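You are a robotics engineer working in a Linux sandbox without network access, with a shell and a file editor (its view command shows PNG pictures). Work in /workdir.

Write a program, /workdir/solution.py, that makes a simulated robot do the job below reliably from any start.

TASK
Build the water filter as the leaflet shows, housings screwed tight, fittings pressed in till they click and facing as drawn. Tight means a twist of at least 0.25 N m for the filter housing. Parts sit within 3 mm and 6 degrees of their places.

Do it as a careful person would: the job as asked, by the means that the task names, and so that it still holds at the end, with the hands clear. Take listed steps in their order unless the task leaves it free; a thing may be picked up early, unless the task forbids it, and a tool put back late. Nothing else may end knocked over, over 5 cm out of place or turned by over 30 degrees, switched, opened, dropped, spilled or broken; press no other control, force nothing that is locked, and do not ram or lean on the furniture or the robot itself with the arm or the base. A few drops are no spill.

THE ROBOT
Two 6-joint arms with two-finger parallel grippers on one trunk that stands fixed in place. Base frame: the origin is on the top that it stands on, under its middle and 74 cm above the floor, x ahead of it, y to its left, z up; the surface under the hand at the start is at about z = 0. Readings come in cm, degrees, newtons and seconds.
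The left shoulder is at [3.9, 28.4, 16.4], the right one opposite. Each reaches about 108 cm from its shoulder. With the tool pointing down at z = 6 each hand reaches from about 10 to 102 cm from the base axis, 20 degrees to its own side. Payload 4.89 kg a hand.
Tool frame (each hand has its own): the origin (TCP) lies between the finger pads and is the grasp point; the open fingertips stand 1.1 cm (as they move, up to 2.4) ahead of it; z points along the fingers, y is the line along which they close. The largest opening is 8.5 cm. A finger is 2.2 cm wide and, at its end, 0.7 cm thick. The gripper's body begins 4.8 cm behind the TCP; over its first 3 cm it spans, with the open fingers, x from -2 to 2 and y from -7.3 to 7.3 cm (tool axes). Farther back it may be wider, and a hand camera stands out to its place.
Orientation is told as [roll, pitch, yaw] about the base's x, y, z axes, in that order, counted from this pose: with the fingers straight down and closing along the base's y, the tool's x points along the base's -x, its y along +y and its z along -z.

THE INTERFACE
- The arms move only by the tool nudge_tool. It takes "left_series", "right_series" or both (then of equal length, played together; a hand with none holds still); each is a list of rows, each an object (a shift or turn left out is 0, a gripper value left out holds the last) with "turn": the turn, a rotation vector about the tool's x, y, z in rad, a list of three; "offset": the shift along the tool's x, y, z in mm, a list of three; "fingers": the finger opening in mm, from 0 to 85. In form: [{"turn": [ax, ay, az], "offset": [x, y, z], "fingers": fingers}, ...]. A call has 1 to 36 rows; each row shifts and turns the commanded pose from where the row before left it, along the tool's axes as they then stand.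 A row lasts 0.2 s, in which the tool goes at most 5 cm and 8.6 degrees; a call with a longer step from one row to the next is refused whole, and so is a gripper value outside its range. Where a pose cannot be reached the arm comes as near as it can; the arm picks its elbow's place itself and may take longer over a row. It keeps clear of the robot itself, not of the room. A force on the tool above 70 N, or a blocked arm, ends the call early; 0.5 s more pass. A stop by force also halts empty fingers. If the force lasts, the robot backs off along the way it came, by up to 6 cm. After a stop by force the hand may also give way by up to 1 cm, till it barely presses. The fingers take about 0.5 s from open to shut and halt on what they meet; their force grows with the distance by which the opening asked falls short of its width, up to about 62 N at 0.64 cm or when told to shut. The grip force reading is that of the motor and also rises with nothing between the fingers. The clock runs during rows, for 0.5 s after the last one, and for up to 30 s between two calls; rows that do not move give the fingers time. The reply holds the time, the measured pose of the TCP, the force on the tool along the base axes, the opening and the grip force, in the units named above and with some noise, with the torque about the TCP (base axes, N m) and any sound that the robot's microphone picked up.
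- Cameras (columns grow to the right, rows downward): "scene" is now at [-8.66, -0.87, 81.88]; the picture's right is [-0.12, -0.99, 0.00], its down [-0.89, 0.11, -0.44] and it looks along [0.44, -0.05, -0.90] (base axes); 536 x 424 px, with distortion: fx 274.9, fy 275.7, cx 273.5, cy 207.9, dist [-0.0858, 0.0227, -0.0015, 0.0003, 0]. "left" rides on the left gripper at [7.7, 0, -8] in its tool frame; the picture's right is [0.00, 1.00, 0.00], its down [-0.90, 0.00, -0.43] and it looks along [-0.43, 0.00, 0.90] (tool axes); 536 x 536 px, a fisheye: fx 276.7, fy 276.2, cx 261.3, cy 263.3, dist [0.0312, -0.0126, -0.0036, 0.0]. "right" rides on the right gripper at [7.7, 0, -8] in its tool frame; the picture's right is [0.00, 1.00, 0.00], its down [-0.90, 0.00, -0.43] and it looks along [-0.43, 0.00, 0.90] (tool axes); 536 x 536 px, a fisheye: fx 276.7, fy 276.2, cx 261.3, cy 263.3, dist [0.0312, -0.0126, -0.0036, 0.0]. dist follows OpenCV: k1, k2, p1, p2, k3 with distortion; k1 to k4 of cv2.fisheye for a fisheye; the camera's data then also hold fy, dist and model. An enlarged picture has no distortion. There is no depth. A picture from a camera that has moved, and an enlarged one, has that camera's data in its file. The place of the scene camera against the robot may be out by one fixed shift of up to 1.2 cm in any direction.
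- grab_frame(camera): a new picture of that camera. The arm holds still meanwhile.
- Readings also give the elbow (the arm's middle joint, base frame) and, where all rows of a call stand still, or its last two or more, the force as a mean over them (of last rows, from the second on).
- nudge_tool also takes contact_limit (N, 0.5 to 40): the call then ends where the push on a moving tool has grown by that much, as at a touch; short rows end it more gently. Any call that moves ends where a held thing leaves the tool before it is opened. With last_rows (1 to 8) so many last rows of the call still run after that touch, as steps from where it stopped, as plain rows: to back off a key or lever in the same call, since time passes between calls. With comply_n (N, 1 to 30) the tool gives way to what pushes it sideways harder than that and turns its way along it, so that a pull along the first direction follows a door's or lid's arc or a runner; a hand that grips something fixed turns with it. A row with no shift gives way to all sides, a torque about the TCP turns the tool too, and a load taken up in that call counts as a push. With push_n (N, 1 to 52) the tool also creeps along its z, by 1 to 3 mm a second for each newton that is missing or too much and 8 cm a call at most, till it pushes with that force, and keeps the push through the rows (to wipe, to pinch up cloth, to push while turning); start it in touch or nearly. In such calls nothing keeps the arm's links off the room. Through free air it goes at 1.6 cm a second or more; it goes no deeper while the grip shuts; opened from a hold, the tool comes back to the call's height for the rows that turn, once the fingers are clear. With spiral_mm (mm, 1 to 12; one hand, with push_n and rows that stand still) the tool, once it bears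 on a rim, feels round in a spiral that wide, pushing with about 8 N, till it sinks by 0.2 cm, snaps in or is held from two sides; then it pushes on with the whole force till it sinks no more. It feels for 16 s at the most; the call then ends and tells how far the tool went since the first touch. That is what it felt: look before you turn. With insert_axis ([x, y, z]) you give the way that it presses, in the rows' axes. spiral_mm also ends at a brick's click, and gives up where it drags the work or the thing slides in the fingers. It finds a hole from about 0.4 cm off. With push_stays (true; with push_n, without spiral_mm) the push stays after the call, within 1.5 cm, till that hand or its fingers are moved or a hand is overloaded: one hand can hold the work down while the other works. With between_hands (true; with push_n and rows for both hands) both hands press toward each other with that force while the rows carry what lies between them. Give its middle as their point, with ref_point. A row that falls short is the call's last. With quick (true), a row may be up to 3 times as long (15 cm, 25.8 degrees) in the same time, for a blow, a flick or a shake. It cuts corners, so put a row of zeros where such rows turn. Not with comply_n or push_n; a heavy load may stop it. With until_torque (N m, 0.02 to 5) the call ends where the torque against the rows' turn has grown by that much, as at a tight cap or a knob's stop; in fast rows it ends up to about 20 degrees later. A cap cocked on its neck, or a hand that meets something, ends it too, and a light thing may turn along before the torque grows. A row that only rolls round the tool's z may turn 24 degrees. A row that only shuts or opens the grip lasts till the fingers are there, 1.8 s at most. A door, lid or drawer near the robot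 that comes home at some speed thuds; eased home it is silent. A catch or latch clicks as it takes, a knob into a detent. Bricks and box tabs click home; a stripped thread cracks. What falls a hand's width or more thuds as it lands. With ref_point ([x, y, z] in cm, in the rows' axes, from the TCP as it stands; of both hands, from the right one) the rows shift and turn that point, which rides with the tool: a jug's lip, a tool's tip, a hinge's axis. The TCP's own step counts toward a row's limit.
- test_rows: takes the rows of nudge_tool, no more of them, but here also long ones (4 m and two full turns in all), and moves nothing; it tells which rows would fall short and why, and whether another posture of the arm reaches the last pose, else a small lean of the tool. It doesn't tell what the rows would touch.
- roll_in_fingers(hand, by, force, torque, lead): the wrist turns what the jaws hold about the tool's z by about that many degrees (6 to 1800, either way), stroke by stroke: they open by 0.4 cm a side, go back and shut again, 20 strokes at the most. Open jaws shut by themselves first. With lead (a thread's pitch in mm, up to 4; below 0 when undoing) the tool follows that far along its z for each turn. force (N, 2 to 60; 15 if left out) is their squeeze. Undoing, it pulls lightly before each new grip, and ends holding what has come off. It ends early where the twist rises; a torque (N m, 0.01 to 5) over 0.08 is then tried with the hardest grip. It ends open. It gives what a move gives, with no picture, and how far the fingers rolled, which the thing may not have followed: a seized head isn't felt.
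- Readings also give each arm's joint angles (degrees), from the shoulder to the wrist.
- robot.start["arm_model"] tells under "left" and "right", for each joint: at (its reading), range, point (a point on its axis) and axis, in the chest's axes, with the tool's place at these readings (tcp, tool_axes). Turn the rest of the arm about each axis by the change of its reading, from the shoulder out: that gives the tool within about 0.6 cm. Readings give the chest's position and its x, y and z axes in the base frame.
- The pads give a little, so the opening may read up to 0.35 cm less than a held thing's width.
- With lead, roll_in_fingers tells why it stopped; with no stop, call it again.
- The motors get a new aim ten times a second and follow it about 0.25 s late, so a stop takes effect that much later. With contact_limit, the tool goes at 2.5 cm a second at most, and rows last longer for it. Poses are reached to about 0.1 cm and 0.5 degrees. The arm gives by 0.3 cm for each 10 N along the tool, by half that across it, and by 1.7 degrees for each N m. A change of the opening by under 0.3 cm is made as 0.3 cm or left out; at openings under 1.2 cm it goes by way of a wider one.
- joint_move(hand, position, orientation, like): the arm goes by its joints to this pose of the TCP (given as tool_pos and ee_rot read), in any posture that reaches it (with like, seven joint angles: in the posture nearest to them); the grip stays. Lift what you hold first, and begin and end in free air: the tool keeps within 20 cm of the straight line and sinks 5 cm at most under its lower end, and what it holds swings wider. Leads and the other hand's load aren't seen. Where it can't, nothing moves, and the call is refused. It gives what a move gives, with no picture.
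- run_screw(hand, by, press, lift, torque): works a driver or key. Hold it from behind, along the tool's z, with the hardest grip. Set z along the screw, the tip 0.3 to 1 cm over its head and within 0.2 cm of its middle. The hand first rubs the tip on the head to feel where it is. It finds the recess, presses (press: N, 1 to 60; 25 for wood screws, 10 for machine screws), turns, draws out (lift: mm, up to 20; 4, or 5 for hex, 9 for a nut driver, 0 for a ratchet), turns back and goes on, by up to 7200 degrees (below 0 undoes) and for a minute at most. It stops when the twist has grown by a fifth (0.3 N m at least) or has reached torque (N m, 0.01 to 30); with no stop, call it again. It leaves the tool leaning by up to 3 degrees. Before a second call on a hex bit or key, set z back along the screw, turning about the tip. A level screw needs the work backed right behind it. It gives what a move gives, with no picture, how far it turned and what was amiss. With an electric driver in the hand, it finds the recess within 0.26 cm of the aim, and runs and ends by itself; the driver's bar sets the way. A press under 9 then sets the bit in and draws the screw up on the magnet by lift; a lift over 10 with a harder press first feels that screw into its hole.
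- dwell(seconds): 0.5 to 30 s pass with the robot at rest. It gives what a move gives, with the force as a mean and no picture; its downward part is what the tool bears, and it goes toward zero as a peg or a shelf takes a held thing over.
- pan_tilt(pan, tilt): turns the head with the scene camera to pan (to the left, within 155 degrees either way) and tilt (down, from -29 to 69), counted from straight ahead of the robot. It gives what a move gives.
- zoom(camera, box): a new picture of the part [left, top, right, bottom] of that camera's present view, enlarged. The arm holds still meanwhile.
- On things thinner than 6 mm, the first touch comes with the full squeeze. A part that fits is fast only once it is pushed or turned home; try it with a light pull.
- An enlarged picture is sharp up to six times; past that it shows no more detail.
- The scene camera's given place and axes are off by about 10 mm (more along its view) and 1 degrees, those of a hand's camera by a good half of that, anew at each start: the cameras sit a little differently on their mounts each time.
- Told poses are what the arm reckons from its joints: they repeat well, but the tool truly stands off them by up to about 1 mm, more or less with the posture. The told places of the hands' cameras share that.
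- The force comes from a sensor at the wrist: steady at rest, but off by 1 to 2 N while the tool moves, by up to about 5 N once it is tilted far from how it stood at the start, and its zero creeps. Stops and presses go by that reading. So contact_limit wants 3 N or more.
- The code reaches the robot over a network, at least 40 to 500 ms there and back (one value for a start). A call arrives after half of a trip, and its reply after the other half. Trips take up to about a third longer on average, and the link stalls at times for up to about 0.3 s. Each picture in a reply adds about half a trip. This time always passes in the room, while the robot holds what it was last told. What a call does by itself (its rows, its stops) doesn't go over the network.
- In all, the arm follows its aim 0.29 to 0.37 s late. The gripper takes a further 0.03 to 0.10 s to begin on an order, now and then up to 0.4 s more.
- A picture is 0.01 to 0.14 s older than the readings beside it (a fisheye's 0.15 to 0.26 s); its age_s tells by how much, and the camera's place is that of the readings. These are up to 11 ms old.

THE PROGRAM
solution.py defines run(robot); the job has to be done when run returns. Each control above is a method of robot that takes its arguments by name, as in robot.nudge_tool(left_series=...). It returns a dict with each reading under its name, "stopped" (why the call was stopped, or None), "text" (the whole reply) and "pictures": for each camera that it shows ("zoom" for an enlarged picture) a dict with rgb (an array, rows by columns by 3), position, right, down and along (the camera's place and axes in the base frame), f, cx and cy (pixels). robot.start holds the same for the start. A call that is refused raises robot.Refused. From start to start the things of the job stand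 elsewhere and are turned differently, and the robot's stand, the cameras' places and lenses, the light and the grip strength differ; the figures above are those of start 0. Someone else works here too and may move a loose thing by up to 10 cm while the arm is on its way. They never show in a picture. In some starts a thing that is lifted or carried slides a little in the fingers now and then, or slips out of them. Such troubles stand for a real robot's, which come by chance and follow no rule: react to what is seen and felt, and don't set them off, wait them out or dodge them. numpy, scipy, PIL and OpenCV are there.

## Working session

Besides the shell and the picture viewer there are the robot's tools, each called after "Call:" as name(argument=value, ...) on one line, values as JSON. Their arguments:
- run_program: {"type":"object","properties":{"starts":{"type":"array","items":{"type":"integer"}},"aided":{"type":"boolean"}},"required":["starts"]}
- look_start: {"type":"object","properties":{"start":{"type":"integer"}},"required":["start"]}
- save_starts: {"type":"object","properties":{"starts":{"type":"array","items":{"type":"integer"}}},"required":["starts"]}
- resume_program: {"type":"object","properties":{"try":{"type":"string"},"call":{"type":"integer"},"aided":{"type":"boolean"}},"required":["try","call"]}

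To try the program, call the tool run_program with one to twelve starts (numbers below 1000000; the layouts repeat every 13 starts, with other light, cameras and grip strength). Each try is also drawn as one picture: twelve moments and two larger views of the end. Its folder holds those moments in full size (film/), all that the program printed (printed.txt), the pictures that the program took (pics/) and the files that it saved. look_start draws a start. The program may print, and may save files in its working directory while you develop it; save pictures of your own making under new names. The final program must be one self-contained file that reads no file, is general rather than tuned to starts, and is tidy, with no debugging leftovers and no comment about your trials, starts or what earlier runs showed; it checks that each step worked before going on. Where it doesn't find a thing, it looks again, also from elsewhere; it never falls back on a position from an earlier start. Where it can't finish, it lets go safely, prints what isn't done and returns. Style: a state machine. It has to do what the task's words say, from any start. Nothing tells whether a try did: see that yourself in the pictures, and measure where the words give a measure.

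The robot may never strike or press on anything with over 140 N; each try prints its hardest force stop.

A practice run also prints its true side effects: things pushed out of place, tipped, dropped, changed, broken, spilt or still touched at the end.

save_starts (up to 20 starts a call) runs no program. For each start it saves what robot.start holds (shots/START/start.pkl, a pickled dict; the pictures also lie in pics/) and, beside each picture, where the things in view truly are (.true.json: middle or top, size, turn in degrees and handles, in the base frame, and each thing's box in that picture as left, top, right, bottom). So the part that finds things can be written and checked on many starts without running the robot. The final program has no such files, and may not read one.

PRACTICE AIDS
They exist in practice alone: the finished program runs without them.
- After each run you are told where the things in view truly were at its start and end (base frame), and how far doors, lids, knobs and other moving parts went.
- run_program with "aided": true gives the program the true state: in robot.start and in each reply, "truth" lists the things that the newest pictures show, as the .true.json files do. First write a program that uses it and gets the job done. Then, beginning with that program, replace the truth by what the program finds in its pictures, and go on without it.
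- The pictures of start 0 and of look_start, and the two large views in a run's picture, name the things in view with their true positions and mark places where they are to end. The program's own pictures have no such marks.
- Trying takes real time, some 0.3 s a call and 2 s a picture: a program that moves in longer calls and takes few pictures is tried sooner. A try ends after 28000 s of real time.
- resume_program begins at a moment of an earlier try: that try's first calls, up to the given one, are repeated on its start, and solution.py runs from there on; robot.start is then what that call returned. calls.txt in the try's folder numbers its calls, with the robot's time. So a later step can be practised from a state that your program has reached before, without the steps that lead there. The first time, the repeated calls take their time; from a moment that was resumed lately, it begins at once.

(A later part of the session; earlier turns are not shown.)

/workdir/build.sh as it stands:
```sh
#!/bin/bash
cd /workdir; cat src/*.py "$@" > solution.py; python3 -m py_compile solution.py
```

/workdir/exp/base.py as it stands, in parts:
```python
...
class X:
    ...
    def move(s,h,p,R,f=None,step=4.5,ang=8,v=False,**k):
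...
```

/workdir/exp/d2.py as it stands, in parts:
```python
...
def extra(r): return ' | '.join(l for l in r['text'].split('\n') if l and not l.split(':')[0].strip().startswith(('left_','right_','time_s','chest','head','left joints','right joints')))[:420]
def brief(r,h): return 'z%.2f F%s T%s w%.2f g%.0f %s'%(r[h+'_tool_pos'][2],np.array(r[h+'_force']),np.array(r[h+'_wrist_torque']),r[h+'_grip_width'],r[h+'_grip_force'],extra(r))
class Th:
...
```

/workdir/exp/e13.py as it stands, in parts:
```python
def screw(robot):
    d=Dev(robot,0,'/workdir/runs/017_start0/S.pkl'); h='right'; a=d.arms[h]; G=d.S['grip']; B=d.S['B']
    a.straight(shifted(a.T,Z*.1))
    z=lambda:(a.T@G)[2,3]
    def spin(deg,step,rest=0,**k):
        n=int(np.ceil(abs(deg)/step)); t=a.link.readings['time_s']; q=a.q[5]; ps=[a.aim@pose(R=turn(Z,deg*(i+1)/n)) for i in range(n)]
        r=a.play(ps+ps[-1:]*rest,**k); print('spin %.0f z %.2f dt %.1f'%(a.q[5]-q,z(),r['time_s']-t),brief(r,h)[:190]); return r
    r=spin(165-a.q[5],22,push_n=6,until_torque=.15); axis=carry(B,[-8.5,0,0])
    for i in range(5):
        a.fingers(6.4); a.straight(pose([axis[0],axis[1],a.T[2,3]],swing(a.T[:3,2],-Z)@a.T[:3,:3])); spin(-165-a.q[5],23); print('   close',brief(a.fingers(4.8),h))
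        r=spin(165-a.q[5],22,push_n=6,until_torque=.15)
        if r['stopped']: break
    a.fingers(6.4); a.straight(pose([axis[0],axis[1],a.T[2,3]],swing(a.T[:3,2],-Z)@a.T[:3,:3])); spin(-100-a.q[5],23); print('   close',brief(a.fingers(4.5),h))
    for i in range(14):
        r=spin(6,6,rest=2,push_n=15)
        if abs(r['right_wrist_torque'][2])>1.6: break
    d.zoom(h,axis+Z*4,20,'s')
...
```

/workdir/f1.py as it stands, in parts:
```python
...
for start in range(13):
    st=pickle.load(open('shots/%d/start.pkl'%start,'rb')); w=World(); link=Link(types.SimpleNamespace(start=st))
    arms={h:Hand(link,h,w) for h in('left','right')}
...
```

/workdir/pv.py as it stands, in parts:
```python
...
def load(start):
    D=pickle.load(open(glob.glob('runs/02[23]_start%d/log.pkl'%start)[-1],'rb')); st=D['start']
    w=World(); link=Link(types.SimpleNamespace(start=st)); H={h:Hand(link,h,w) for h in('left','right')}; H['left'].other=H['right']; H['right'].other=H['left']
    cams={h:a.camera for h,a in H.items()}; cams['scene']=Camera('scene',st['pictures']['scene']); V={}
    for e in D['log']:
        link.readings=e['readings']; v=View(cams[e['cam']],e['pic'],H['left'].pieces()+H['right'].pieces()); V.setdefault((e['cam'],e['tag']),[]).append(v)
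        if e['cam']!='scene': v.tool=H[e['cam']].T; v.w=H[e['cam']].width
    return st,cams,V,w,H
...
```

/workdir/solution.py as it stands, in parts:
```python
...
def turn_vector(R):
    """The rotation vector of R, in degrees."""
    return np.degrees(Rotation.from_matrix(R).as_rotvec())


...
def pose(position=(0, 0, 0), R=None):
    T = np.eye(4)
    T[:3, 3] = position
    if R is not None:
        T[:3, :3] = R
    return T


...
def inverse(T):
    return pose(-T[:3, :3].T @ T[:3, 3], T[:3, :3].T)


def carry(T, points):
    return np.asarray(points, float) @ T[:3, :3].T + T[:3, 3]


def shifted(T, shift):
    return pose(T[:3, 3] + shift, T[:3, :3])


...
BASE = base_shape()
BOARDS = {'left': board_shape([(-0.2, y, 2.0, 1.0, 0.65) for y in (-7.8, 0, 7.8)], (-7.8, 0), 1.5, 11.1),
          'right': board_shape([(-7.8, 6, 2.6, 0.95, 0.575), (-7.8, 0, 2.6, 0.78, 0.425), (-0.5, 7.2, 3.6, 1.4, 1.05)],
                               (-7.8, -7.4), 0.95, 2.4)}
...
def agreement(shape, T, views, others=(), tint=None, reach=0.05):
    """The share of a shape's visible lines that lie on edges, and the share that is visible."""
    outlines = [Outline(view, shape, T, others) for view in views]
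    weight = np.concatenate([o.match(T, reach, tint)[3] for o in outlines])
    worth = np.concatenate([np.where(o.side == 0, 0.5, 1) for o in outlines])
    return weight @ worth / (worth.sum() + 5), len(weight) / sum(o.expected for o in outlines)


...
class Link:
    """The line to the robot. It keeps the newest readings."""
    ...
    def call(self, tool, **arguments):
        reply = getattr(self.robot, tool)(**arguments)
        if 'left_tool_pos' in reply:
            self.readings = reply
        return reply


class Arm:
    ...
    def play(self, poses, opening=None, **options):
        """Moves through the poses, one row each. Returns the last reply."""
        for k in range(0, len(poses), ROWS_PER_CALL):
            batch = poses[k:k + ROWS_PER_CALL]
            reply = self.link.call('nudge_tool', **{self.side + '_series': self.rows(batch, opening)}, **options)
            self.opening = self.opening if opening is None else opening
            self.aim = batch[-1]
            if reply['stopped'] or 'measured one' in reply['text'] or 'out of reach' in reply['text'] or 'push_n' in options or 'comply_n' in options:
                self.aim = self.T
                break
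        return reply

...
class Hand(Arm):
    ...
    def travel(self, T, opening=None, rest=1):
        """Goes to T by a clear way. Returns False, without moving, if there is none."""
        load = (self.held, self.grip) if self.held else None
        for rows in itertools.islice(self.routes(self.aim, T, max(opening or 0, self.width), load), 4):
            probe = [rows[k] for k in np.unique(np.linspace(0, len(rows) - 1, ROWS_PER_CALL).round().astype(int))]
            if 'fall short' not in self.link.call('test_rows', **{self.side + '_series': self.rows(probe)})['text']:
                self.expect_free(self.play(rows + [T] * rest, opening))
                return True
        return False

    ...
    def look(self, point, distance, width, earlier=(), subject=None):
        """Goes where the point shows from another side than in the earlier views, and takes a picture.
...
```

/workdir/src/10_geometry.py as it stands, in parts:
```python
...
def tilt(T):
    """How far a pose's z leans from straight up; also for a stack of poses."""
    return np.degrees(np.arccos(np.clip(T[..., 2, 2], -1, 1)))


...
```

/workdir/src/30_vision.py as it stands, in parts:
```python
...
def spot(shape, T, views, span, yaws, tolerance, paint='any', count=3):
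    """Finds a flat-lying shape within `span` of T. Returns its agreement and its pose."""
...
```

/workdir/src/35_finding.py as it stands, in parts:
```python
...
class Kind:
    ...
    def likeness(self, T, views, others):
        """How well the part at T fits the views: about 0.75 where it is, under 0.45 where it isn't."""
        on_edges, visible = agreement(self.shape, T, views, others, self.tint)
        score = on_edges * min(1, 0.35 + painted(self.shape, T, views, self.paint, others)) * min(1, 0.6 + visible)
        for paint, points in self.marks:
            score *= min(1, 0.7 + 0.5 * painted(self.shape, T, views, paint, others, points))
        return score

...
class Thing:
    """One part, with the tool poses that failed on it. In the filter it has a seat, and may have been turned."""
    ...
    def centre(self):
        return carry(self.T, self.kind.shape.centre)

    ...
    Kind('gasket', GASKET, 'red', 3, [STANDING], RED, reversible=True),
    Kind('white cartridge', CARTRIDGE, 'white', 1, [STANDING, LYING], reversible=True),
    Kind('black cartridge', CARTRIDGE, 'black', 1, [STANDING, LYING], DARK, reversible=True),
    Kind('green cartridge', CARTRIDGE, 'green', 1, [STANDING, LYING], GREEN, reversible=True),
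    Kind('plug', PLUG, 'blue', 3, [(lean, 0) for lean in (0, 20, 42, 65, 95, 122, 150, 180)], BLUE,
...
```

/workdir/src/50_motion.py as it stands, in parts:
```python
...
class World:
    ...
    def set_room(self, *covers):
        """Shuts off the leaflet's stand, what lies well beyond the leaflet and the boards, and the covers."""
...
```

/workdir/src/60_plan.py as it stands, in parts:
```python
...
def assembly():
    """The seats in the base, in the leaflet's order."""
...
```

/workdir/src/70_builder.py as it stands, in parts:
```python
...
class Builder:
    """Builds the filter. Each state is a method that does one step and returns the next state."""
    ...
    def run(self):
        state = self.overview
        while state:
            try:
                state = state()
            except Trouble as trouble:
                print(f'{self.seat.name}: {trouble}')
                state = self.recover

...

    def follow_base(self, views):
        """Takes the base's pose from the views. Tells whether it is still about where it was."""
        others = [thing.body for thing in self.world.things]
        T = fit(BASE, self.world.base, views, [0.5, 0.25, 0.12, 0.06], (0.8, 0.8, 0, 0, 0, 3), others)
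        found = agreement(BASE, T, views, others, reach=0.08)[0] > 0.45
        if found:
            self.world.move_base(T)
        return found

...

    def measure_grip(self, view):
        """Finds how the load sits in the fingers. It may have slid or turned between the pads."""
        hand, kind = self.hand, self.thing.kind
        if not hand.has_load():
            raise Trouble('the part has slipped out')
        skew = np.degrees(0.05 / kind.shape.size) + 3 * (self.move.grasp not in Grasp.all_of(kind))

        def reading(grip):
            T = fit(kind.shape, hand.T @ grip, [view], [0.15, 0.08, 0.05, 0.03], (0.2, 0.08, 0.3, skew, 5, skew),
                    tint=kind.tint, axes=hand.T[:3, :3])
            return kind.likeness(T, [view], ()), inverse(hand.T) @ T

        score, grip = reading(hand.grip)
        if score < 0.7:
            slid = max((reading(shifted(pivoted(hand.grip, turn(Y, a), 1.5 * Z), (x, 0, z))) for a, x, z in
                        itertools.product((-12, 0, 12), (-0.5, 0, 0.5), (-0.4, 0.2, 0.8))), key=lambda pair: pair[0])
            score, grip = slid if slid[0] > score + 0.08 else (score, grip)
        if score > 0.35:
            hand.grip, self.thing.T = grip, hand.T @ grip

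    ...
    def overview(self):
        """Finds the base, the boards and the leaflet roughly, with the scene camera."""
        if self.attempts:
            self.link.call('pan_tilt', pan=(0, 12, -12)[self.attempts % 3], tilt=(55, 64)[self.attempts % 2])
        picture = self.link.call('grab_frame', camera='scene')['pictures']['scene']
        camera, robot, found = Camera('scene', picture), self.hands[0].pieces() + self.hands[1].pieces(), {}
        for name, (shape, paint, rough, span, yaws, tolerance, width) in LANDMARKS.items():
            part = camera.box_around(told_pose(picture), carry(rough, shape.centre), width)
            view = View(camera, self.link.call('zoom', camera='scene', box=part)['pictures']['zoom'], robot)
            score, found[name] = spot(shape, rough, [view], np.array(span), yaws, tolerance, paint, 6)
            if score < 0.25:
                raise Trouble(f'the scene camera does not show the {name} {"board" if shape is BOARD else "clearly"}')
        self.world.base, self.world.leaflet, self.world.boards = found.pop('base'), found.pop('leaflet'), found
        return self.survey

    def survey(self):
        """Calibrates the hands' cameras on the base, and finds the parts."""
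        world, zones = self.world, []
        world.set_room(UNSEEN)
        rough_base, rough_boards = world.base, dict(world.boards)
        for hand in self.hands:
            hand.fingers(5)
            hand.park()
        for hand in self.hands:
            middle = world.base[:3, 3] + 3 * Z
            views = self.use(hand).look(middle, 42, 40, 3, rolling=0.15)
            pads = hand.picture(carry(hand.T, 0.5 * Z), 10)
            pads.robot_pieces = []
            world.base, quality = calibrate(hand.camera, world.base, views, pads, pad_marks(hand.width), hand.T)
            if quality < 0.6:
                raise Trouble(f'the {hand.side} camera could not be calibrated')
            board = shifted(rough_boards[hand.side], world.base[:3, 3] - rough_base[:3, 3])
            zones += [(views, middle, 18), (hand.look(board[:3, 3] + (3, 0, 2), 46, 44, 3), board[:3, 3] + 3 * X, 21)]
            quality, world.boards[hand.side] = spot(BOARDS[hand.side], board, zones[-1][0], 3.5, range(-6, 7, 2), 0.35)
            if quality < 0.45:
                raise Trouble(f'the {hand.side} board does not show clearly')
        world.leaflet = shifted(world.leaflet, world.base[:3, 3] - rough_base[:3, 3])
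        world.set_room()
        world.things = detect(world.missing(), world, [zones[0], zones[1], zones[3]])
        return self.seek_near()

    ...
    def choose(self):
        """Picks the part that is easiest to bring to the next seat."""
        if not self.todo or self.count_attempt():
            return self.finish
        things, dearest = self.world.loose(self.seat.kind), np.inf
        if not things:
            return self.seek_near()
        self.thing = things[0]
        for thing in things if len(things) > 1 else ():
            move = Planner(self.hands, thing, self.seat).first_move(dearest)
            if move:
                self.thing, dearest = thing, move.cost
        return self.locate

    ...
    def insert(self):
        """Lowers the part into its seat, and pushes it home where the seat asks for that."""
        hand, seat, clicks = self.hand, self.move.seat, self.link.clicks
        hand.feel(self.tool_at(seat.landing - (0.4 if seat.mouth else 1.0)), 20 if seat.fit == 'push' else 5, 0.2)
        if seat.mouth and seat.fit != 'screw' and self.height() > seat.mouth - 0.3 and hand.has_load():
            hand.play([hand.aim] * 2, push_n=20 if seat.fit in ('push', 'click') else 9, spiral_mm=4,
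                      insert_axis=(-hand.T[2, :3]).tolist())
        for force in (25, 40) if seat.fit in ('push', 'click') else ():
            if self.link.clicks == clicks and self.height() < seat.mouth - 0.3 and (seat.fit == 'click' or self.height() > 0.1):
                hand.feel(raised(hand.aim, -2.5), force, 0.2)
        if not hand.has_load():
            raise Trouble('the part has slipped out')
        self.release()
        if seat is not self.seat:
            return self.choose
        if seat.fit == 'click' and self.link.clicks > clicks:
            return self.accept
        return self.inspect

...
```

```bash
cd /workdir && python3 - <<'E'
import re
p='src/70_builder.py'; s=open(p).read()
old=s[s.index("            board = shifted(rough_boards"):s.index("            if quality < 0.45:")]
new='''            board = pose(rough_boards[hand.side][:3, 3])
            zones += [(views, middle, 18), (hand.look(board[:3, 3] + (3, 0, 2), 46, 44, 3), board[:3, 3] + 3 * X, 21)]
            quality, world.boards[hand.side] = spot(BOARDS[hand.side], board, zones[-1][0], 12, range(-30, 31, 3), 0.45, count=8)
'''
s=s.replace(old,new); open(p,'w').write(s)
E
ls runs/023_start15 runs/023_start15/pics | head -30; head -5 runs/023_start15/calls.txt; cat runs/023_start15/pics/001*.json | head -c 600
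cat > exp/dev.py <<'E'


# ================================================================= development wrapper (not in the final file)
import pickle, time, traceback, os, functools
np.set_printoptions(suppress=True, precision=2, linewidth=200)
_LOG = open('log.txt', 'w'); _CALLS = open('detail.txt', 'w'); _S = dict(n=0, pics=[], truth=None, t=0.0, k=0)
def log(*a, detail=False):
    line = ' '.join(str(x) for x in a)
    for f in ([_CALLS] if detail else [_CALLS, _LOG]): f.write(line + '\n'); f.flush()
def showT(T): return '%s t%.1f y%.0f' % (T[:3, 3].round(2), tilt(T), np.degrees(np.arctan2(T[1, 0], T[0, 0])))
WORDS = {'gasket': 'gasket', 'white cartridge': 'white filter', 'black cartridge': 'black', 'green cartridge': 'green', 'plug': 'plug', 'housing': 'housing', 'gauge': 'gauge', 'elbow': 'elbow', 'knob': 'knob', 'collar': 'collar', 'spout': 'spout'}
def versus(kind, T):
    c = carry(T, kind.shape.centre)
    tt = [t for t in _S['truth'] or [] if WORDS[kind.name] in t['name'] and (kind.name == 'collar' or 'collar' not in t['name'])]
    if not tt: return ''
    t = min(tt, key=lambda t: np.linalg.norm(c - t['centre']))
    return '| true %s t%s y%s err %s' % (t['centre'], t.get('tilt'), t.get('yaw'), (c - t['centre']).round(2))
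def base_versus(T):
    tt = [t for t in _S['truth'] or [] if 'base' in t['name']]
    return '| true %s y%s' % (tt[0]['centre'][:2], tt[0]['yaw']) if tt else ''

_call = Link.call
def _logged(self, tool, **k):
    _S['n'] += 1
    r = _call(self, tool, **k)
    if r.get('truth'): _S['truth'] = r['truth']
    _S['t'] = r.get('time_s', _S['t'])
    side = 'left' if 'left_series' in k or k.get('camera') == 'left' else 'right'
    if tool == 'nudge_tool':
        rows = k[side + '_series']
        log('   #%d %s %s n%d %s f%s -> %s %s w%.2f g%.0f F%s M%s %s %s' % (_S['n'], tool[:5], side[0], len(rows), {a: b for a, b in k.items() if 'series' not in a and a != 'insert_axis'} or '', rows[-1].get('fingers', ''),
            r[side + '_tool_pos'], r[side + '_ee_rot'], r[side + '_grip_width'], r[side + '_grip_force'], r[side + '_force'], r[side + '_wrist_torque'], r['stopped'] or '', r.get('heard') or ''), detail=True)
        if r.get('heard'): log('      heard', r['heard'], '#%d' % _S['n'])
    elif tool == 'zoom':
        _S['pics'].append(dict(n=_S['n'], cam=k['camera'], pic={a: b for a, b in r['pictures']['zoom'].items() if a != 'rgb'}, readings={a: b for a, b in self.readings.items() if a not in ('pictures', 'text')}))
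        log('   #%d zoom %s %s' % (_S['n'], k['camera'], k['box']), detail=True)
    elif tool == 'test_rows' and 'fall short' in r['text']: log('   #%d test_rows: %s' % (_S['n'], r['text'][:300]))
    return r
Link.call = _logged

def snapshot(b):
    w = b.world
    return dict(base=w.base, leaflet=w.leaflet, boards=dict(w.boards), todo=len(b.todo), n=_S['n'], hand=b.hand.side, attempts=b.attempts,
                things=[(t.kind.name, t.T, t.score, [s.name for s in assembly()].index(t.seat.name) if t.seat else None, t.turned) for t in w.things],
                thing=w.things.index(b.thing) if b.thing in w.things else None, cams={h.side: (h.camera.fix, h.camera.white) for h in b.hands})

def probe(cls, name, report):
    f = getattr(cls, name) if cls else globals()[name]
    @functools.wraps(f)
    def g(*a, **k):
        t0 = time.process_time(); r = f(*a, **k)
        text = report(r, *a, **k)
        if text: log('     ', name, text, '(%.1fs)' % (time.process_time() - t0) if time.process_time() - t0 > 2 else '')
        return r
    setattr(cls, name, g) if cls else globals().__setitem__(name, g)

probe(None, 'calibrate', lambda r, cam, *a: '%s q%.2f base %s %s fix %s %s' % (cam.name, r[1], showT(r[0]), base_versus(r[0]), cam.fix[:3, 3].round(2), turn_vector(cam.fix[:3, :3]).round(2)))
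probe(None, 'detect', lambda r, wanted, *a: '%s any=%s' % ([k.name for k in wanted] if len(wanted) < 5 else 'all', a[2:3]) + ''.join('\n          %s %.2f %s %s' % (t.kind.name, t.score, showT(t.T), versus(t.kind, t.T)) for t in r))
probe(Builder, 'review', lambda r, b, v: r and 'GONE ' + str([(t.kind.name, t.centre.round(1)) for t in r]))
probe(Builder, 'follow_base', lambda r, b, v: '%s %.2f %s %s' % (r, agreement(BASE, b.world.base, v, [t.body for t in b.world.things], reach=.08)[0], showT(b.world.base), base_versus(b.world.base)))
probe(Builder, 'measure_grip', lambda r, b, v: '%.2f d%s r%s w%.2f at %s %s' % (b.thing.kind.likeness(b.thing.T, [v], ()), (b.hand.grip @ b.move.grasp.G)[:3, 3].round(2) * 0 + (b.hand.grip - inverse(b.move.grasp.G))[:3, 3].round(2), turn_vector((b.hand.grip @ b.move.grasp.G)[:3, :3]).round(1), b.hand.width, showT(b.thing.T), versus(b.thing.kind, b.thing.T)))
probe(Planner, 'first_move', lambda r, p, *a: '%s n%d ' % (p.thing.kind.name, len(p.worked)) + ('%.2f %s w%.2f gcost%.2f lean%.0f open%.1f -> %s lean%.0f' % (r.cost, r.hand.side, r.grasp.width, r.grasp.cost, 180 - tilt(r.source @ r.grasp.G), r.opening, r.seat.name, 180 - tilt(r.target @ r.grasp.G)) if r else 'None'))
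probe(Builder, 'release', lambda r, b: 'at %s %s' % (showT(b.thing.T), 'height %.2f' % (b.thing.T - b.frame @ b.move.target)[2, 3]))
probe(Builder, 'tighten', lambda r, b: '%s turned %.0f' % (r, b.thing.turned))
probe(Builder, 'wrench', lambda r, b: '%s %s' % (r[0].side, r[1:]))
_fit = fit
def fit(shape, T, views, reaches, slack, others=(), tint=None, axes=None):
    r = _fit(shape, T, views, reaches, slack, others, tint, axes)
    caller = traceback.extract_stack(limit=2)[0].name
    if caller in ('pick', 'align', 'press', 'screw'):
        kind = [k for k in KINDS.values() if k.shape is shape]
        log('      fit in', caller, 'moved', (carry(r, shape.centre) - carry(T, shape.centre)).round(2), turn_vector(r[:3, :3] @ T[:3, :3].T).round(1), 'agree %.2f vis %.2f' % agreement(shape, r, views, others, tint),
            '%.2f %s' % (_S['b'].thing.kind.likeness(r, views, others), versus(_S['b'].thing.kind, r)) if caller in ('pick', 'screw') else '')
    return r

def run(robot):
    t0 = time.time(); state = 'overview'
    if robot.start['time_s'] > 0:
        folder, k = open('/workdir/resume.txt').read().split()
        first, now = pickle.load(open(folder + '/start.pkl', 'rb')), robot.start
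        snap = pickle.load(open(folder + '/states.pkl', 'rb'))[int(k)]; state, snap = snap['next'], snap['after']
        pickle.dump(first, open('start.pkl', 'wb'))
        import types
        b = Builder(types.SimpleNamespace(start=first)); b.link.robot = robot; w = b.world; _S['n'] = snap['n']
        b.link.readings = robot.dwell(seconds=0.5); _S['n'] += 1
        w.base, w.leaflet, w.boards = snap['base'], snap['leaflet'], snap['boards']; w.set_room(); seats = b.todo; b.todo = seats[len(seats) - snap['todo']:]
        for name, T, score, seat, turned in snap['things']:
            t = Thing(KINDS[name], T, score); t.seat = None if seat is None else seats[seat]; t.turned = turned; w.things.append(t)
        b.thing = None if snap['thing'] is None else w.things[snap['thing']]
        for h in b.hands:
            h.camera.fix, h.camera.white = snap['cams'][h.side]; h.aim = h.T
            if h.side == snap['hand']: b.hand = h
    else:
        pickle.dump(dict(robot.start), open('start.pkl', 'wb')); b = Builder(robot); _S['truth'] = robot.start.get('truth')
    _S['b'] = b; states = []; state = getattr(b, state); limits = dict(STOP_AT=None, MAX_TROUBLE=99, MAX_TIME=5400)
    limits.update(globals().get('DEV', {})); troubles = 0
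    try:
        while state:
            name, before, c0 = state.__name__, snapshot(b), time.process_time(); _S['pics'] = []
            log('[%d] %s #%d t%.0f real%.0f %s' % (len(states), name, _S['n'], _S['t'], time.time() - t0, b.seat.name if b.todo else ''))
            try:
                state = state()
            except Trouble as trouble:
                log('  !!! TROUBLE', trouble); troubles += 1
                state = b.recover
            finally:
                states.append(dict(name=name, before=before, after=snapshot(b), pics=_S['pics'], next=state and state.__name__))
                pickle.dump(states, open('states.pkl', 'wb'))
            if name == 'inspect' and b.thing: log('      seen %.2f %s off %s %s' % (b.thing.score, showT(b.thing.T), (b.thing.T - b.world.base @ b.seat.T)[:3, 3].round(2), versus(b.thing.kind, b.thing.T)))
            if name == 'overview': log('      base', showT(b.world.base), base_versus(b.world.base)) if b.world.base is not None else 0
            if (b.todo and name == 'accept' and b.seat.name == limits['STOP_AT']) or troubles > limits['MAX_TROUBLE'] or time.time() - t0 > limits['MAX_TIME']:
                log('STOP'); break
    except Exception:
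        log(traceback.format_exc()); print(traceback.format_exc()[-600:])
    log('END todo', len(b.todo), 'troubles', troubles, 't%.0f real%.0f' % (_S['t'], time.time() - t0))
    print('END todo', len(b.todo), 'troubles', troubles, 'real %.0f' % (time.time() - t0))
E
echo "DEV=dict(MAX_TROUBLE=3,STOP_AT='plug at the white dot')" > exp/lim.py; ./build.sh exp/dev.py exp/lim.py; python3 -m pyflakes solution.py 2>&1 | head
```

```text
runs/023_start15:
calls.txt
film
film.png
log.pkl
pics
printed.txt
solution.py

runs/023_start15/pics:
000_left.json
000_left.png
000_right.json
000_right.png
000_scene.json
000_scene.png
001_zoom.json
001_zoom.png
002_zoom.json
002_zoom.png
003_zoom.json
003_zoom.png
004_zoom.json
004_zoom.png
012_zoom.json
012_zoom.png
015_zoom.json
015_zoom.png
019_zoom.json
019_zoom.png
1 0.1 s zoom
2 0.2 s zoom
3 0.4 s zoom
4 0.5 s zoom
5 0.7 s test_rows
{"position": [-8.45, 0.44, 82.02], "right": [0.0582, -0.9983, 0.0], "down": [-0.8883, -0.0518, -0.4562], "along": [0.4555, 0.0266, -0.8899], "f": 558.9, "cx": 249.9, "cy": 194.1, "age_s": 0.032}
python3.13: No module named pyflakes
```

Call:
run_program(starts=[0,3], aided=true)

```text
start 0: the program ran to its end; ended at 615 s after 352 calls; force stops 0; side effects: none; picture: runs/024_start0/film.png
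truly, at the start (base frame, cm): water filter base middle [28.4, -3.1, 2.5], turned 160.0 degrees; red gasket middle [29.2, 36.3, 2.1], turned -90.0 degrees; white filter cartridge middle [44.5, 31.3, 5.3], turned 170.0 degrees; blue cartridge plug middle [50.1, 38.8, 1.4], turned 22.0 degrees; red gasket middle [29.2, 28.5, 2.1], turned -90.0 degrees; black filter cartridge middle [35.3, 30.7, 5.3], turned -177.0 degrees; blue cartridge plug middle [36.7, 24.6, 2.2], turned -139.0 degrees; red gasket middle [29.2, 20.7, 2.1], turned -90.0 degrees; green filter cartridge middle [39.7, 36.6, 5.3], turned 101.0 degrees; blue cartridge plug middle [39.3, 18.1, 2.2], turned -30.0 degrees; spout collar middle [29.2, -43.0, 2.3], turned -90.0 degrees; filter housing middle [44.8, -27.1, 6.0], turned -90.0 degrees; filter housing middle [44.8, -35.5, 6.0], turned -90.0 degrees; filter housing middle [46.2, -45.3, 3.7], turned 91.0 degrees; inlet elbow middle [35.5, -22.5, 1.4], turned 94.0 degrees; pressure gauge middle [31.1, -27.9, 1.9], turned 57.0 degrees
truly, at the end (base frame, cm): water filter base middle [28.4, -3.1, 2.5], turned 160.0 degrees; red gasket middle [20.4, -0.2, 3.5], turned -95.0 degrees; white filter cartridge middle [36.5, -6.0, 7.5], turned 170.0 degrees; blue cartridge plug middle [50.3, 38.8, 1.2], turned 16.0 degrees; red gasket middle [28.5, -3.1, 3.5], turned -95.0 degrees; black filter cartridge middle [28.5, -3.1, 7.5], turned 177.0 degrees; blue cartridge plug middle [36.7, 24.7, 2.2], turned -139.0 degrees; red gasket middle [36.5, -5.9, 3.5], turned -95.0 degrees; green filter cartridge middle [39.7, 36.7, 5.3], turned 100.0 degrees; blue cartridge plug middle [39.3, 18.2, 2.2], turned -31.0 degrees; spout collar middle [29.2, -43.0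, 2.3], turned -90.0 degrees; filter housing middle [44.8, -27.1, 6.0], turned -90.0 degrees; filter housing middle [44.8, -35.5, 6.0], turned -90.0 degrees; filter housing middle [46.2, -45.3, 3.7], turned 91.0 degrees; inlet elbow middle [35.5, -22.5, 1.4], turned 94.0 degrees; pressure gauge middle [31.1, -27.9, 1.9], turned 57.0 degrees
END todo 12 troubles 4 real 748

start 3: the program ran to its end; ended at 620 s after 403 calls; force stops 0; side effects: none; picture: runs/024_start3/film.png
truly, at the start (base frame, cm): water filter base middle [25.4, -2.2, 2.5], turned -146.0 degrees; red gasket middle [29.1, 34.5, 2.1], turned -88.0 degrees; white filter cartridge middle [47.2, 27.9, 5.3], turned 47.0 degrees; blue cartridge plug middle [40.4, 32.8, 2.2], turned 16.0 degrees; red gasket middle [29.4, 26.7, 2.1], turned -88.0 degrees; black filter cartridge middle [43.9, 21.2, 5.3], turned 6.0 degrees; blue cartridge plug middle [37.0, 27.0, 2.4], turned -88.0 degrees; red gasket middle [29.8, 18.9, 2.1], turned -88.0 degrees; green filter cartridge middle [46.2, 44.9, 1.7], turned 0.0 degrees; blue cartridge plug middle [37.3, 20.9, 2.2], turned 179.0 degrees; spout collar middle [29.5, -40.9, 2.3], turned -93.0 degrees; filter housing middle [45.5, -24.2, 3.7], turned 169.0 degrees; filter housing middle [45.5, -34.4, 6.0], turned -93.0 degrees; filter housing middle [46.6, -46.1, 3.7], turned -71.0 degrees; inlet elbow middle [32.1, -26.6, 1.9], turned 89.0 degrees; pressure gauge middle [29.9, -33.4, 4.4], turned -93.0 degrees
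truly, at the end (base frame, cm): water filter base middle [25.4, -2.2, 2.5], turned -147.0 degrees; red gasket middle [18.3, -6.9, 3.5], turned -84.0 degrees; white filter cartridge middle [32.5, 2.6, 7.5], turned 50.0 degrees; blue cartridge plug middle [40.4, 32.8, 2.2], turned 16.0 degrees; red gasket middle [32.5, 2.5, 3.5], turned -83.0 degrees; black filter cartridge middle [25.4, -2.1, 7.5], turned 9.0 degrees; blue cartridge plug middle [37.0, 27.0, 2.4], turned -88.0 degrees; red gasket middle [25.4, -2.2, 3.5], turned -86.0 degrees; green filter cartridge middle [18.2, -6.9, 7.5], turned 46.0 degrees; blue cartridge plug middle [37.3, 20.9, 2.2], turned 179.0 degrees; spout collar middle [29.5, -40.9, 2.3], turned -93.0 degrees; filter housing middle [45.5, -24.2, 3.7], turned 169.0 degrees; filter housing middle [45.5, -34.4, 6.0], turned -93.0 degrees; filter housing middle [46.6, -46.1, 3.7], turned -71.0 degrees; inlet elbow middle [32.1, -26.6, 1.9], turned 89.0 degrees; pressure gauge middle [29.9, -33.4, 4.4], turned -93.0 degrees
END todo 11 troubles 1 real 716
```

```bash
cd /workdir && cut -c1-230 runs/024_start0/log.txt
```

```text
[0] overview #0 t0 real0 gasket at the white dot
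      base [27.4  -3.18 -0.  ] t0.0 y160 | true [28.4, -3.1] y160.0
[1] survey #5 t0 real6 gasket at the white dot
      calibrate left q0.84 base [28.55 -2.98 -0.  ] t0.0 y160 | true [28.4, -3.1] y160.0 fix [-0.49  0.26 -0.  ] [ 0.37 -0.55 -0.35] (2.4s)
      calibrate right q0.83 base [28.46 -3.13 -0.01] t0.0 y160 | true [28.4, -3.1] y160.0 fix [-0.09  0.24 -0.28] [-0.01  0.51  0.19] (2.2s)
      detect all any=()
          white cartridge 0.92 [44.63 31.4   1.  ] t0.0 y-6 | true [44.5, 31.3, 5.3] t0 y170.0 err [ 0.13  0.1  -0.05]
          plug 0.89 [39.47 18.2   1.  ] t0.0 y-40 | true [39.3, 18.1, 2.2] t0 y-30.0 err [ 0.17  0.1  -0.05]
          plug 0.89 [36.86 24.69  1.1 ] t0.0 y-81 | true [36.7, 24.6, 2.2] t0 y-139.0 err [0.16 0.09 0.05]
          collar 0.84 [ 29.29 -43.09   1.8 ] t0.0 y-0 | true [29.2, -43.0, 2.3] t0 y-90.0 err [ 0.09 -0.09 -0.03]
          gasket 0.83 [29.33 28.55  1.8 ] t0.0 y0 | true [29.2, 28.5, 2.1] t0 y-90.0 err [ 0.13  0.05 -0.05]
          spout 0.81 [ 36.5  -28.76   0.77] t0.0 y-90 
          plug 0.80 [49.31 38.98  0.79] t54.7 y0 | true [50.1, 38.8, 1.4] t56 y22.0 err [0.15 0.18 0.06]
          housing 0.79 [ 48.35 -40.82   3.6 ] t89.3 y-123 | true [46.2, -45.3, 3.7] t90 y91.0 err [ 0.01 -0.04 -0.04]
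          knob 0.78 [ 39.46 -43.54   0.84] t0.0 y6 
          housing 0.78 [ 44.82 -27.15   1.  ] t0.0 y-0 | true [44.8, -27.1, 6.0] t0 y-90.0 err [ 0.02 -0.05 -0.  ]
          gasket 0.77 [29.37 20.78  1.8 ] t0.0 y-0 | true [29.2, 20.7, 2.1] t0 y-90.0 err [ 0.17  0.08 -0.05]
          gasket 0.77 [29.3  36.33  1.8 ] t0.0 y-0 | true [29.2, 36.3, 2.1] t0 y-90.0 err [ 0.1   0.03 -0.05]
          black cartridge 0.76 [35.44 30.78  1.  ] t0.0 y-0 | true [35.3, 30.7, 5.3] t0 y-177.0 err [ 0.14  0.08 -0.05]
          green cartridge 0.78 [39.81 36.68  1.  ] t0.0 y-0 | true [39.7, 36.6, 5.3] t0 y101.0 err [ 0.11  0.08 -0.05]
          gauge 0.75 [ 28.62 -26.35   1.87] t89.4 y70 | true [31.1, -27.9, 1.9] t90 y57.0 err [ 0.08 -0.1  -0.  ]
          housing 0.73 [ 44.86 -35.57   1.  ] t0.0 y-0 | true [44.8, -35.5, 6.0] t0 y-90.0 err [ 0.06 -0.07 -0.  ] (106.0s)
[2] seek #51 t91 real192 gasket at the white dot
      detect ['elbow'] any=(False,) (4.8s)
      detect ['elbow'] any=(True,) (70.9s)
[3] seek #62 t139 real299 gasket at the white dot
      detect ['elbow'] any=(False,)
          elbow 0.52 [ 33.37 -21.8    0.96] t89.5 y-86 | true [35.5, -22.5, 1.4] t90 y94.0 err [ 0.04 -0.19 -0.47] (6.1s)
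      detect [] any=(True,) 
[4] seek #73 t183 real332 gasket at the white dot
[5] choose #73 t183 real332 gasket at the white dot
      first_move gasket n5 1.89 left w0.72 gcost0.00 lean0 open2.3 -> gasket at the white dot lean0 
      first_move gasket n5 1.74 left w0.72 gcost0.00 lean1 open2.3 -> gasket at the white dot lean0 
      first_move gasket n3 1.69 left w0.72 gcost0.00 lean2 open2.3 -> gasket at the white dot lean0 
[6] locate #73 t183 real333 gasket at the white dot
      detect ['gasket'] any=(False,)
          gasket 0.85 [29.27 36.4   1.8 ] t0.0 y0 | true [29.2, 36.3, 2.1] t0 y-90.0 err [ 0.07  0.1  -0.05] 
[7] pick #81 t202 real347 gasket at the white dot
      first_move gasket n5 1.95 left w0.72 gcost0.00 lean0 open2.3 -> gasket at the white dot lean0 
      fit in pick moved [-0.02  0.    0.  ] [-0. -0. -0.] agree 0.81 vis 0.77 0.81 | true [29.2, 36.3, 2.1] t0 y-90.0 err [ 0.05  0.1  -0.05]
  !!! TROUBLE the fingers did not shut on the part as planned
[8] recover #91 t220 real361 gasket at the white dot
[9] choose #94 t226 real369 gasket at the white dot
      first_move gasket n5 1.89 left w0.72 gcost0.00 lean0 open2.3 -> gasket at the white dot lean0 
      first_move gasket n5 1.74 left w0.72 gcost0.00 lean1 open2.3 -> gasket at the white dot lean0 
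      first_move gasket n4 None 
[10] locate #94 t226 real370 gasket at the white dot
      detect ['gasket'] any=(False,)
          gasket 0.83 [29.26 20.87  1.8 ] t0.0 y-0 | true [29.2, 20.8, 2.1] t0 y-90.0 err [ 0.06  0.07 -0.05] 
[11] pick #100 t234 real378 gasket at the white dot
      first_move gasket n5 1.99 left w0.72 gcost0.00 lean0 open2.3 -> gasket at the white dot lean0 
      fit in pick moved [-0.04  0.06  0.  ] [ 0. -0.  0.] agree 0.80 vis 0.78 0.80 | true [29.2, 20.8, 2.1] t0 y-90.0 err [ 0.02  0.13 -0.05]
      measure_grip 0.83 d[ 0.09  0.07 -0.26] r[-0.1 -0.3  0.1] w0.63 at [29.15 20.91  5.19] t0.2 y180 | true [29.2, 20.9, 5.2] t0 y-91.0 err [-0.05  0.01  0.24] 
[12] bring #112 t253 real395 gasket at the white dot
      first_move gasket n26 None (2.5s)
      measure_grip 0.84 d[ 0.08  0.08 -0.2 ] r[-0.2 -3.1  0.1] w0.63 at [36.38 -5.93  6.49] t2.8 y175 | true [36.4, -6.0, 6.5] t4 y-95.0 err [-0.03  0.07  0.24] 
      follow_base True 0.84 [28.44 -2.98 -0.01] t0.0 y160 | true [28.4, -3.1] y160.0 
[13] align #117 t264 real410 gasket at the white dot
      measure_grip 0.80 d[ 0.07  0.1  -0.23] r[-0.2 -3.2  0.1] w0.63 at [36.45 -5.85  5.42] t0.3 y175 | true [36.5, -5.9, 5.4] t1 y-95.0 err [-0.05  0.05  0.27] 
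      fit in align moved [0.06 0.01 0.  ] [ 0. -0.  0.] agree 0.77 vis 0.30 
[14] hook #125 t275 real421 gasket at the white dot
      release at [36.46 -5.82  5.23] t4.9 y175 height 2.04 
[15] inspect #132 t286 real432 gasket at the white dot
      follow_base True 0.85 [28.49 -3.   -0.01] t0.0 y160 | true [28.4, -3.1] y160.0 
      seen 0.83 [36.53 -5.89  4.7 ] t10.0 y160 off [ 0.04 -0.02  1.51] | true [36.5, -5.9, 4.9] t12 y-95.0 err [0.05 0.04 0.05]
[16] press #136 t289 real436 gasket at the white dot
      fit in press moved [0.04 0.02 0.03] [-0.  -0.1 -0.1] agree 0.83 vis 0.84 
[17] inspect #146 t305 real449 gasket at the white dot
      follow_base True 0.86 [28.49 -2.99 -0.01] t0.0 y160 | true [28.4, -3.1] y160.0 
      seen 0.87 [36.51 -5.81  3.31] t1.4 y160 off [0.02 0.06 0.12] | true [36.5, -5.9, 3.5] t0 y-95.0 err [0.01 0.09 0.06]
[18] accept #150 t308 real453 gasket at the white dot
[19] choose #150 t308 real453 gasket at the black dot
      first_move gasket n5 1.90 left w0.72 gcost0.00 lean0 open2.3 -> gasket at the black dot lean0 
      first_move gasket n4 None 
[20] locate #150 t308 real454 gasket at the black dot
      detect ['gasket'] any=(False,)
          gasket 0.84 [29.3  28.69  1.8 ] t0.0 y0 | true [29.2, 28.6, 2.1] t0 y-90.0 err [ 0.1   0.09 -0.05] 
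[21] pick #156 t317 real463 gasket at the black dot
      first_move gasket n5 1.97 left w0.72 gcost0.00 lean0 open2.3 -> gasket at the black dot lean0 
      fit in pick moved [-0.04  0.04  0.  ] [-0. -0. -0.] agree 0.80 vis 0.77 0.80 | true [29.2, 28.6, 2.1] t0 y-90.0 err [ 0.06  0.13 -0.05]
      measure_grip 0.80 d[-0.08  0.04  0.04] r[ 0.5 -2.7  0.2] w0.63 at [29.32 28.76  5.01] t2.5 y0 | true [29.2, 28.7, 5.3] t1 y-90.0 err [ 0.11  0.07 -0.04] 
[22] bring #168 t337 real479 gasket at the black dot
      first_move gasket n2 1.17 left w0.72 gcost0.00 lean5 open0.7 -> gasket at the black dot lean3 
      measure_grip 0.84 d[-0.04  0.05  0.  ] r[ 0.5 -2.8  0.2] w0.63 at [28.36 -2.98  6.35] t0.2 y-5 | true [28.3, -3.1, 6.6] t3 y-95.0 err [0.06 0.12 0.  ] 
      follow_base True 0.84 [28.45 -2.96 -0.01] t0.0 y160 | true [28.4, -3.1] y160.0 
[23] align #173 t346 real491 gasket at the black dot
      measure_grip 0.85 d[-0.05  0.06 -0.02] r[ 0.5 -1.4  0.2] w0.63 at [28.42 -3.    5.47] t1.2 y-5 | true [28.4, -3.1, 5.7] t3 y-95.0 err [0.02 0.1  0.02] 
      fit in align moved [ 0.07 -0.04  0.  ] [-0. -0.  0.] agree 0.73 vis 0.18 
[24] hook #181 t357 real502 gasket at the black dot
      release at [28.51 -2.92  4.87] t4.8 y-4 height 1.68 
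[25] inspect #188 t368 real513 gasket at the black dot
      follow_base True 0.87 [28.49 -2.97 -0.01] t0.0 y160 | true [28.4, -3.1] y160.0 
      seen 0.87 [28.51 -2.89  4.82] t5.6 y160 off [0.02 0.09 1.63] | true [28.5, -3.0, 5.0] t5 y-95.0 err [0.02 0.09 0.07]
[26] press #192 t371 real518 gasket at the black dot
      fit in press moved [0.   0.02 0.03] [-0.  -0.1  0.1] agree 0.82 vis 0.74 
[27] inspect #202 t388 real531 gasket at the black dot
      follow_base True 0.86 [28.48 -2.96 -0.01] t0.0 y160 | true [28.4, -3.1] y160.0 
      seen 0.86 [28.52 -2.95  3.3 ] t1.6 y160 off [0.03 0.01 0.11] | true [28.5, -3.1, 3.5] t0 y-95.0 err [0.01 0.15 0.05]
[28] accept #206 t390 real534 gasket at the black dot
[29] choose #206 t390 real534 gasket at the green dot
[30] locate #206 t390 real534 gasket at the green dot
      detect ['gasket'] any=(False,)
          gasket 0.85 [29.29 36.3   1.8 ] t0.0 y-0 | true [29.2, 36.2, 2.1] t0 y-90.0 err [ 0.09  0.1  -0.05] 
[31] pick #212 t398 real542 gasket at the green dot
      first_move gasket n5 2.02 left w0.72 gcost0.00 lean0 open2.3 -> gasket at the green dot lean0 
      fit in pick moved [-0.    0.04  0.  ] [-0. -0. -0.] agree 0.78 vis 0.78 0.78 | true [29.2, 36.2, 2.1] t0 y-90.0 err [ 0.09  0.14 -0.05]
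      measure_grip 0.83 d[0.03 0.05 0.02] r[-0.2 -3.2  0.3] w0.69 at [29.29 36.38  5.02] t2.9 y-30 | true [29.2, 36.3, 5.3] t0 y-90.0 err [ 0.08  0.09 -0.03] 
[32] bring #224 t418 real558 gasket at the green dot
      first_move gasket n2 1.30 left w0.72 gcost0.00 lean6 open0.7 -> gasket at the green dot lean3 
      measure_grip 0.85 d[ 0.03  0.07 -0.04] r[-0.2 -3.1  0.3] w0.69 at [20.51 -0.06  6.49] t0.0 y-35 | true [20.4, -0.2, 6.7] t3 y-95.0 err [0.11 0.14 0.04] 
      follow_base True 0.77 [28.49 -2.97 -0.01] t0.0 y160 | true [28.4, -3.1] y160.0 
[33] align #229 t429 real573 gasket at the green dot
      measure_grip 0.85 d[ 0.03  0.09 -0.06] r[-0.2 -3.2  0.3] w0.69 at [20.51 -0.04  5.45] t0.1 y-35 | true [20.4, -0.1, 5.6] t3 y-95.0 err [0.11 0.06 0.1 ] 
      fit in align moved [0.07 0.05 0.02] [-0.  -0.   0.1] agree 0.81 vis 0.35 
[34] hook #237 t440 real584 gasket at the green dot
      release at [20.54 -0.02  4.99] t5.0 y-34 height 1.78 
[35] inspect #244 t452 real595 gasket at the green dot
      follow_base True 0.85 [28.52 -2.96 -0.01] t0.0 y160 | true [28.4, -3.1] y160.0 
      seen 0.89 [20.56 -0.03  4.71] t5.4 y160 off [0.03 0.04 1.52] | true [20.5, -0.2, 4.8] t6 y-95.0 err [0.05 0.14 0.16]
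[36] press #248 t455 real599 gasket at the green dot
      fit in press moved [-0.02  0.02  0.05] [-0.  -0.1  0.1] agree 0.84 vis 0.80 
[37] inspect #258 t471 real612 gasket at the green dot
      follow_base True 0.87 [28.52 -2.93 -0.01] t0.0 y160 | true [28.4, -3.1] y160.0 
      seen 0.84 [20.52 -0.14  3.32] t0.8 y160 off [ 0.   -0.08  0.13] | true [20.4, -0.2, 3.5] t0 y-95.0 err [0.11 0.06 0.07]
[38] accept #262 t474 real616 gasket at the green dot
[39] choose #262 t474 real616 white cartridge at the white dot
[40] locate #262 t474 real616 white cartridge at the white dot
  !!! TROUBLE the move ended early: stopped in row 5 (left hand): the arm was blocked; the commanded pose is now the measured one
[41] recover #267 t482 real622 white cartridge at the white dot
[42] choose #270 t487 real625 white cartridge at the white dot
[43] locate #270 t487 real625 white cartridge at the white dot
      detect ['white cartridge'] any=(False,)
          white cartridge 0.84 [44.58 31.47  1.  ] t0.0 y-5 | true [44.5, 31.4, 5.3] t0 y170.0 err [ 0.08  0.07 -0.05] 
[44] pick #276 t494 real633 white cartridge at the white dot
      first_move white cartridge n2 1.03 left w3.30 gcost0.00 lean0 open4.9 -> white cartridge at the white dot lean0 
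      fit in pick moved [-0.02  0.03  0.  ] [ 0.   0.1 -0. ] agree 0.80 vis 0.86 0.80 | true [44.5, 31.4, 5.3] t0 y170.0 err [ 0.06  0.1  -0.05]
      measure_grip 0.83 d[-0.03  0.12 -0.05] r[ 0.2 -0.7  0.3] w3.37 at [44.62 31.56  4.24] t0.4 y-50 | true [44.6, 31.4, 8.4] t0 y169.0 err [0.   0.19 0.09] 
[45] bring #288 t513 real648 white cartridge at the white dot
      first_move white cartridge n2 1.00 left w3.30 gcost0.00 lean0 open3.3 -> white cartridge at the white dot lean1 
      measure_grip 0.86 d[-0.02  0.1  -0.16] r[ 0.1 -0.8  0.3] w3.37 at [36.5  -5.86  6.77] t0.4 y-50 | true [36.5, -6.0, 10.8] t0 y170.0 err [-0.01  0.17  0.22] 
      follow_base True 0.84 [28.52 -2.97 -0.01] t0.0 y160 | true [28.4, -3.1] y160.0 
[46] align #293 t522 real659 white cartridge at the white dot
      measure_grip 0.87 d[ 0.    0.11 -0.14] r[ 0.1 -0.3  0.3] w3.37 at [36.48 -5.89  5.4 ] t0.5 y-50 | true [36.4, -6.1, 9.5] t1 y170.0 err [0.09 0.18 0.15] 
      fit in align moved [ 0.02 -0.02  0.03] [-0.  -0.  -0.1] agree 0.78 vis 0.47 
[47] insert #301 t533 real669 white cartridge at the white dot
      release at [36.54 -5.82  3.39] t0.2 y-50 height 0.16 
[48] inspect #304 t540 real677 white cartridge at the white dot
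      follow_base True 0.87 [28.52 -2.97 -0.01] t0.0 y160 | true [28.4, -3.1] y160.0 
      seen 0.86 [36.61 -5.86  3.24] t0.2 y160 off [ 0.09 -0.03  0.05] | true [36.5, -6.0, 7.5] t0 y170.0 err [ 0.1   0.15 -0.01]
[49] accept #308 t544 real681 white cartridge at the white dot
[50] choose #308 t544 real681 black cartridge at the black dot
[51] locate #308 t544 real681 black cartridge at the black dot
      detect ['black cartridge'] any=(False,)
          black cartridge 0.75 [35.33 30.89  1.  ] t0.0 y0 | true [35.3, 30.8, 5.3] t0 y-177.0 err [ 0.03  0.09 -0.05] 
[52] pick #314 t552 real689 black cartridge at the black dot
      first_move black cartridge n2 1.04 left w3.30 gcost0.00 lean0 open4.9 -> black cartridge at the black dot lean0 
      fit in pick moved [-0.05  0.02  0.  ] [-0.1  0.  -0. ] agree 0.76 vis 0.86 0.76 | true [35.3, 30.8, 5.3] t0 y-177.0 err [-0.02  0.12 -0.05]
      measure_grip 0.81 d[-0.06  0.09 -0.1 ] r[ 0.1 -0.6  0.3] w3.27 at [35.24 30.99  4.34] t0.7 y0 | true [35.2, 30.9, 8.4] t0 y-178.0 err [-0.01  0.09  0.19] 
[53] bring #326 t572 real705 black cartridge at the black dot
      first_move black cartridge n2 1.00 left w3.30 gcost0.00 lean0 open3.3 -> black cartridge at the black dot lean1 
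      measure_grip 0.88 d[-0.03  0.11 -0.12] r[ 0.1 -0.7  0.3] w3.27 at [28.49 -2.94 13.16] t0.3 y-5 | true [28.5, -3.1, 17.2] t0 y177.0 err [-0.03  0.17  0.21] 
      follow_base True 0.86 [28.5  -2.97 -0.01] t0.0 y160 | true [28.4, -3.1] y160.0 
[54] align #330 t576 real711 black cartridge at the black dot
      measure_grip 0.78 d[-0.02  0.09 -0.13] r[ 0.2 -0.6  0.3] w3.27 at [28.67 -2.98  5.43] t0.4 y-5 | true [28.7, -3.1, 9.5] t1 y177.0 err [-0.06  0.11  0.18] 
      fit in align moved [-0.01 -0.01  0.03] [ 0. -0.  0.] agree 0.81 vis 0.27 
[55] insert #338 t590 real726 black cartridge at the black dot
      release at [28.48 -3.02  3.44] t0.3 y-5 height 0.22 
[56] inspect #341 t597 real734 black cartridge at the black dot
      follow_base True 0.88 [28.51 -2.97 -0.01] t0.0 y160 | true [28.4, -3.1] y160.0 
      seen 0.65 [28.31 -2.89  3.25] t1.8 y160 off [-0.2   0.08  0.06] | true [28.5, -3.1, 7.5] t0 y177.0 err [-0.08  0.14 -0.01]
[57] accept #345 t602 real739 black cartridge at the black dot
[58] choose #345 t602 real739 green cartridge at the green dot
[59] locate #345 t602 real739 green cartridge at the green dot
  !!! TROUBLE the move ended early: stopped in row 16 (left hand): the arm was blocked (forearm on something outside); the commanded pose is now the measured one
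[60] recover #347 t608 real743 green cartridge at the green dot
[61] choose #350 t612 real746 green cartridge at the green dot
[62] locate #350 t612 real746 green cartridge at the green dot
  !!! TROUBLE the move ended early: stopped in row 2 (left hand): the arm was blocked; the commanded pose is now the measured one
STOP
END todo 12 troubles 4 t615 real748
```

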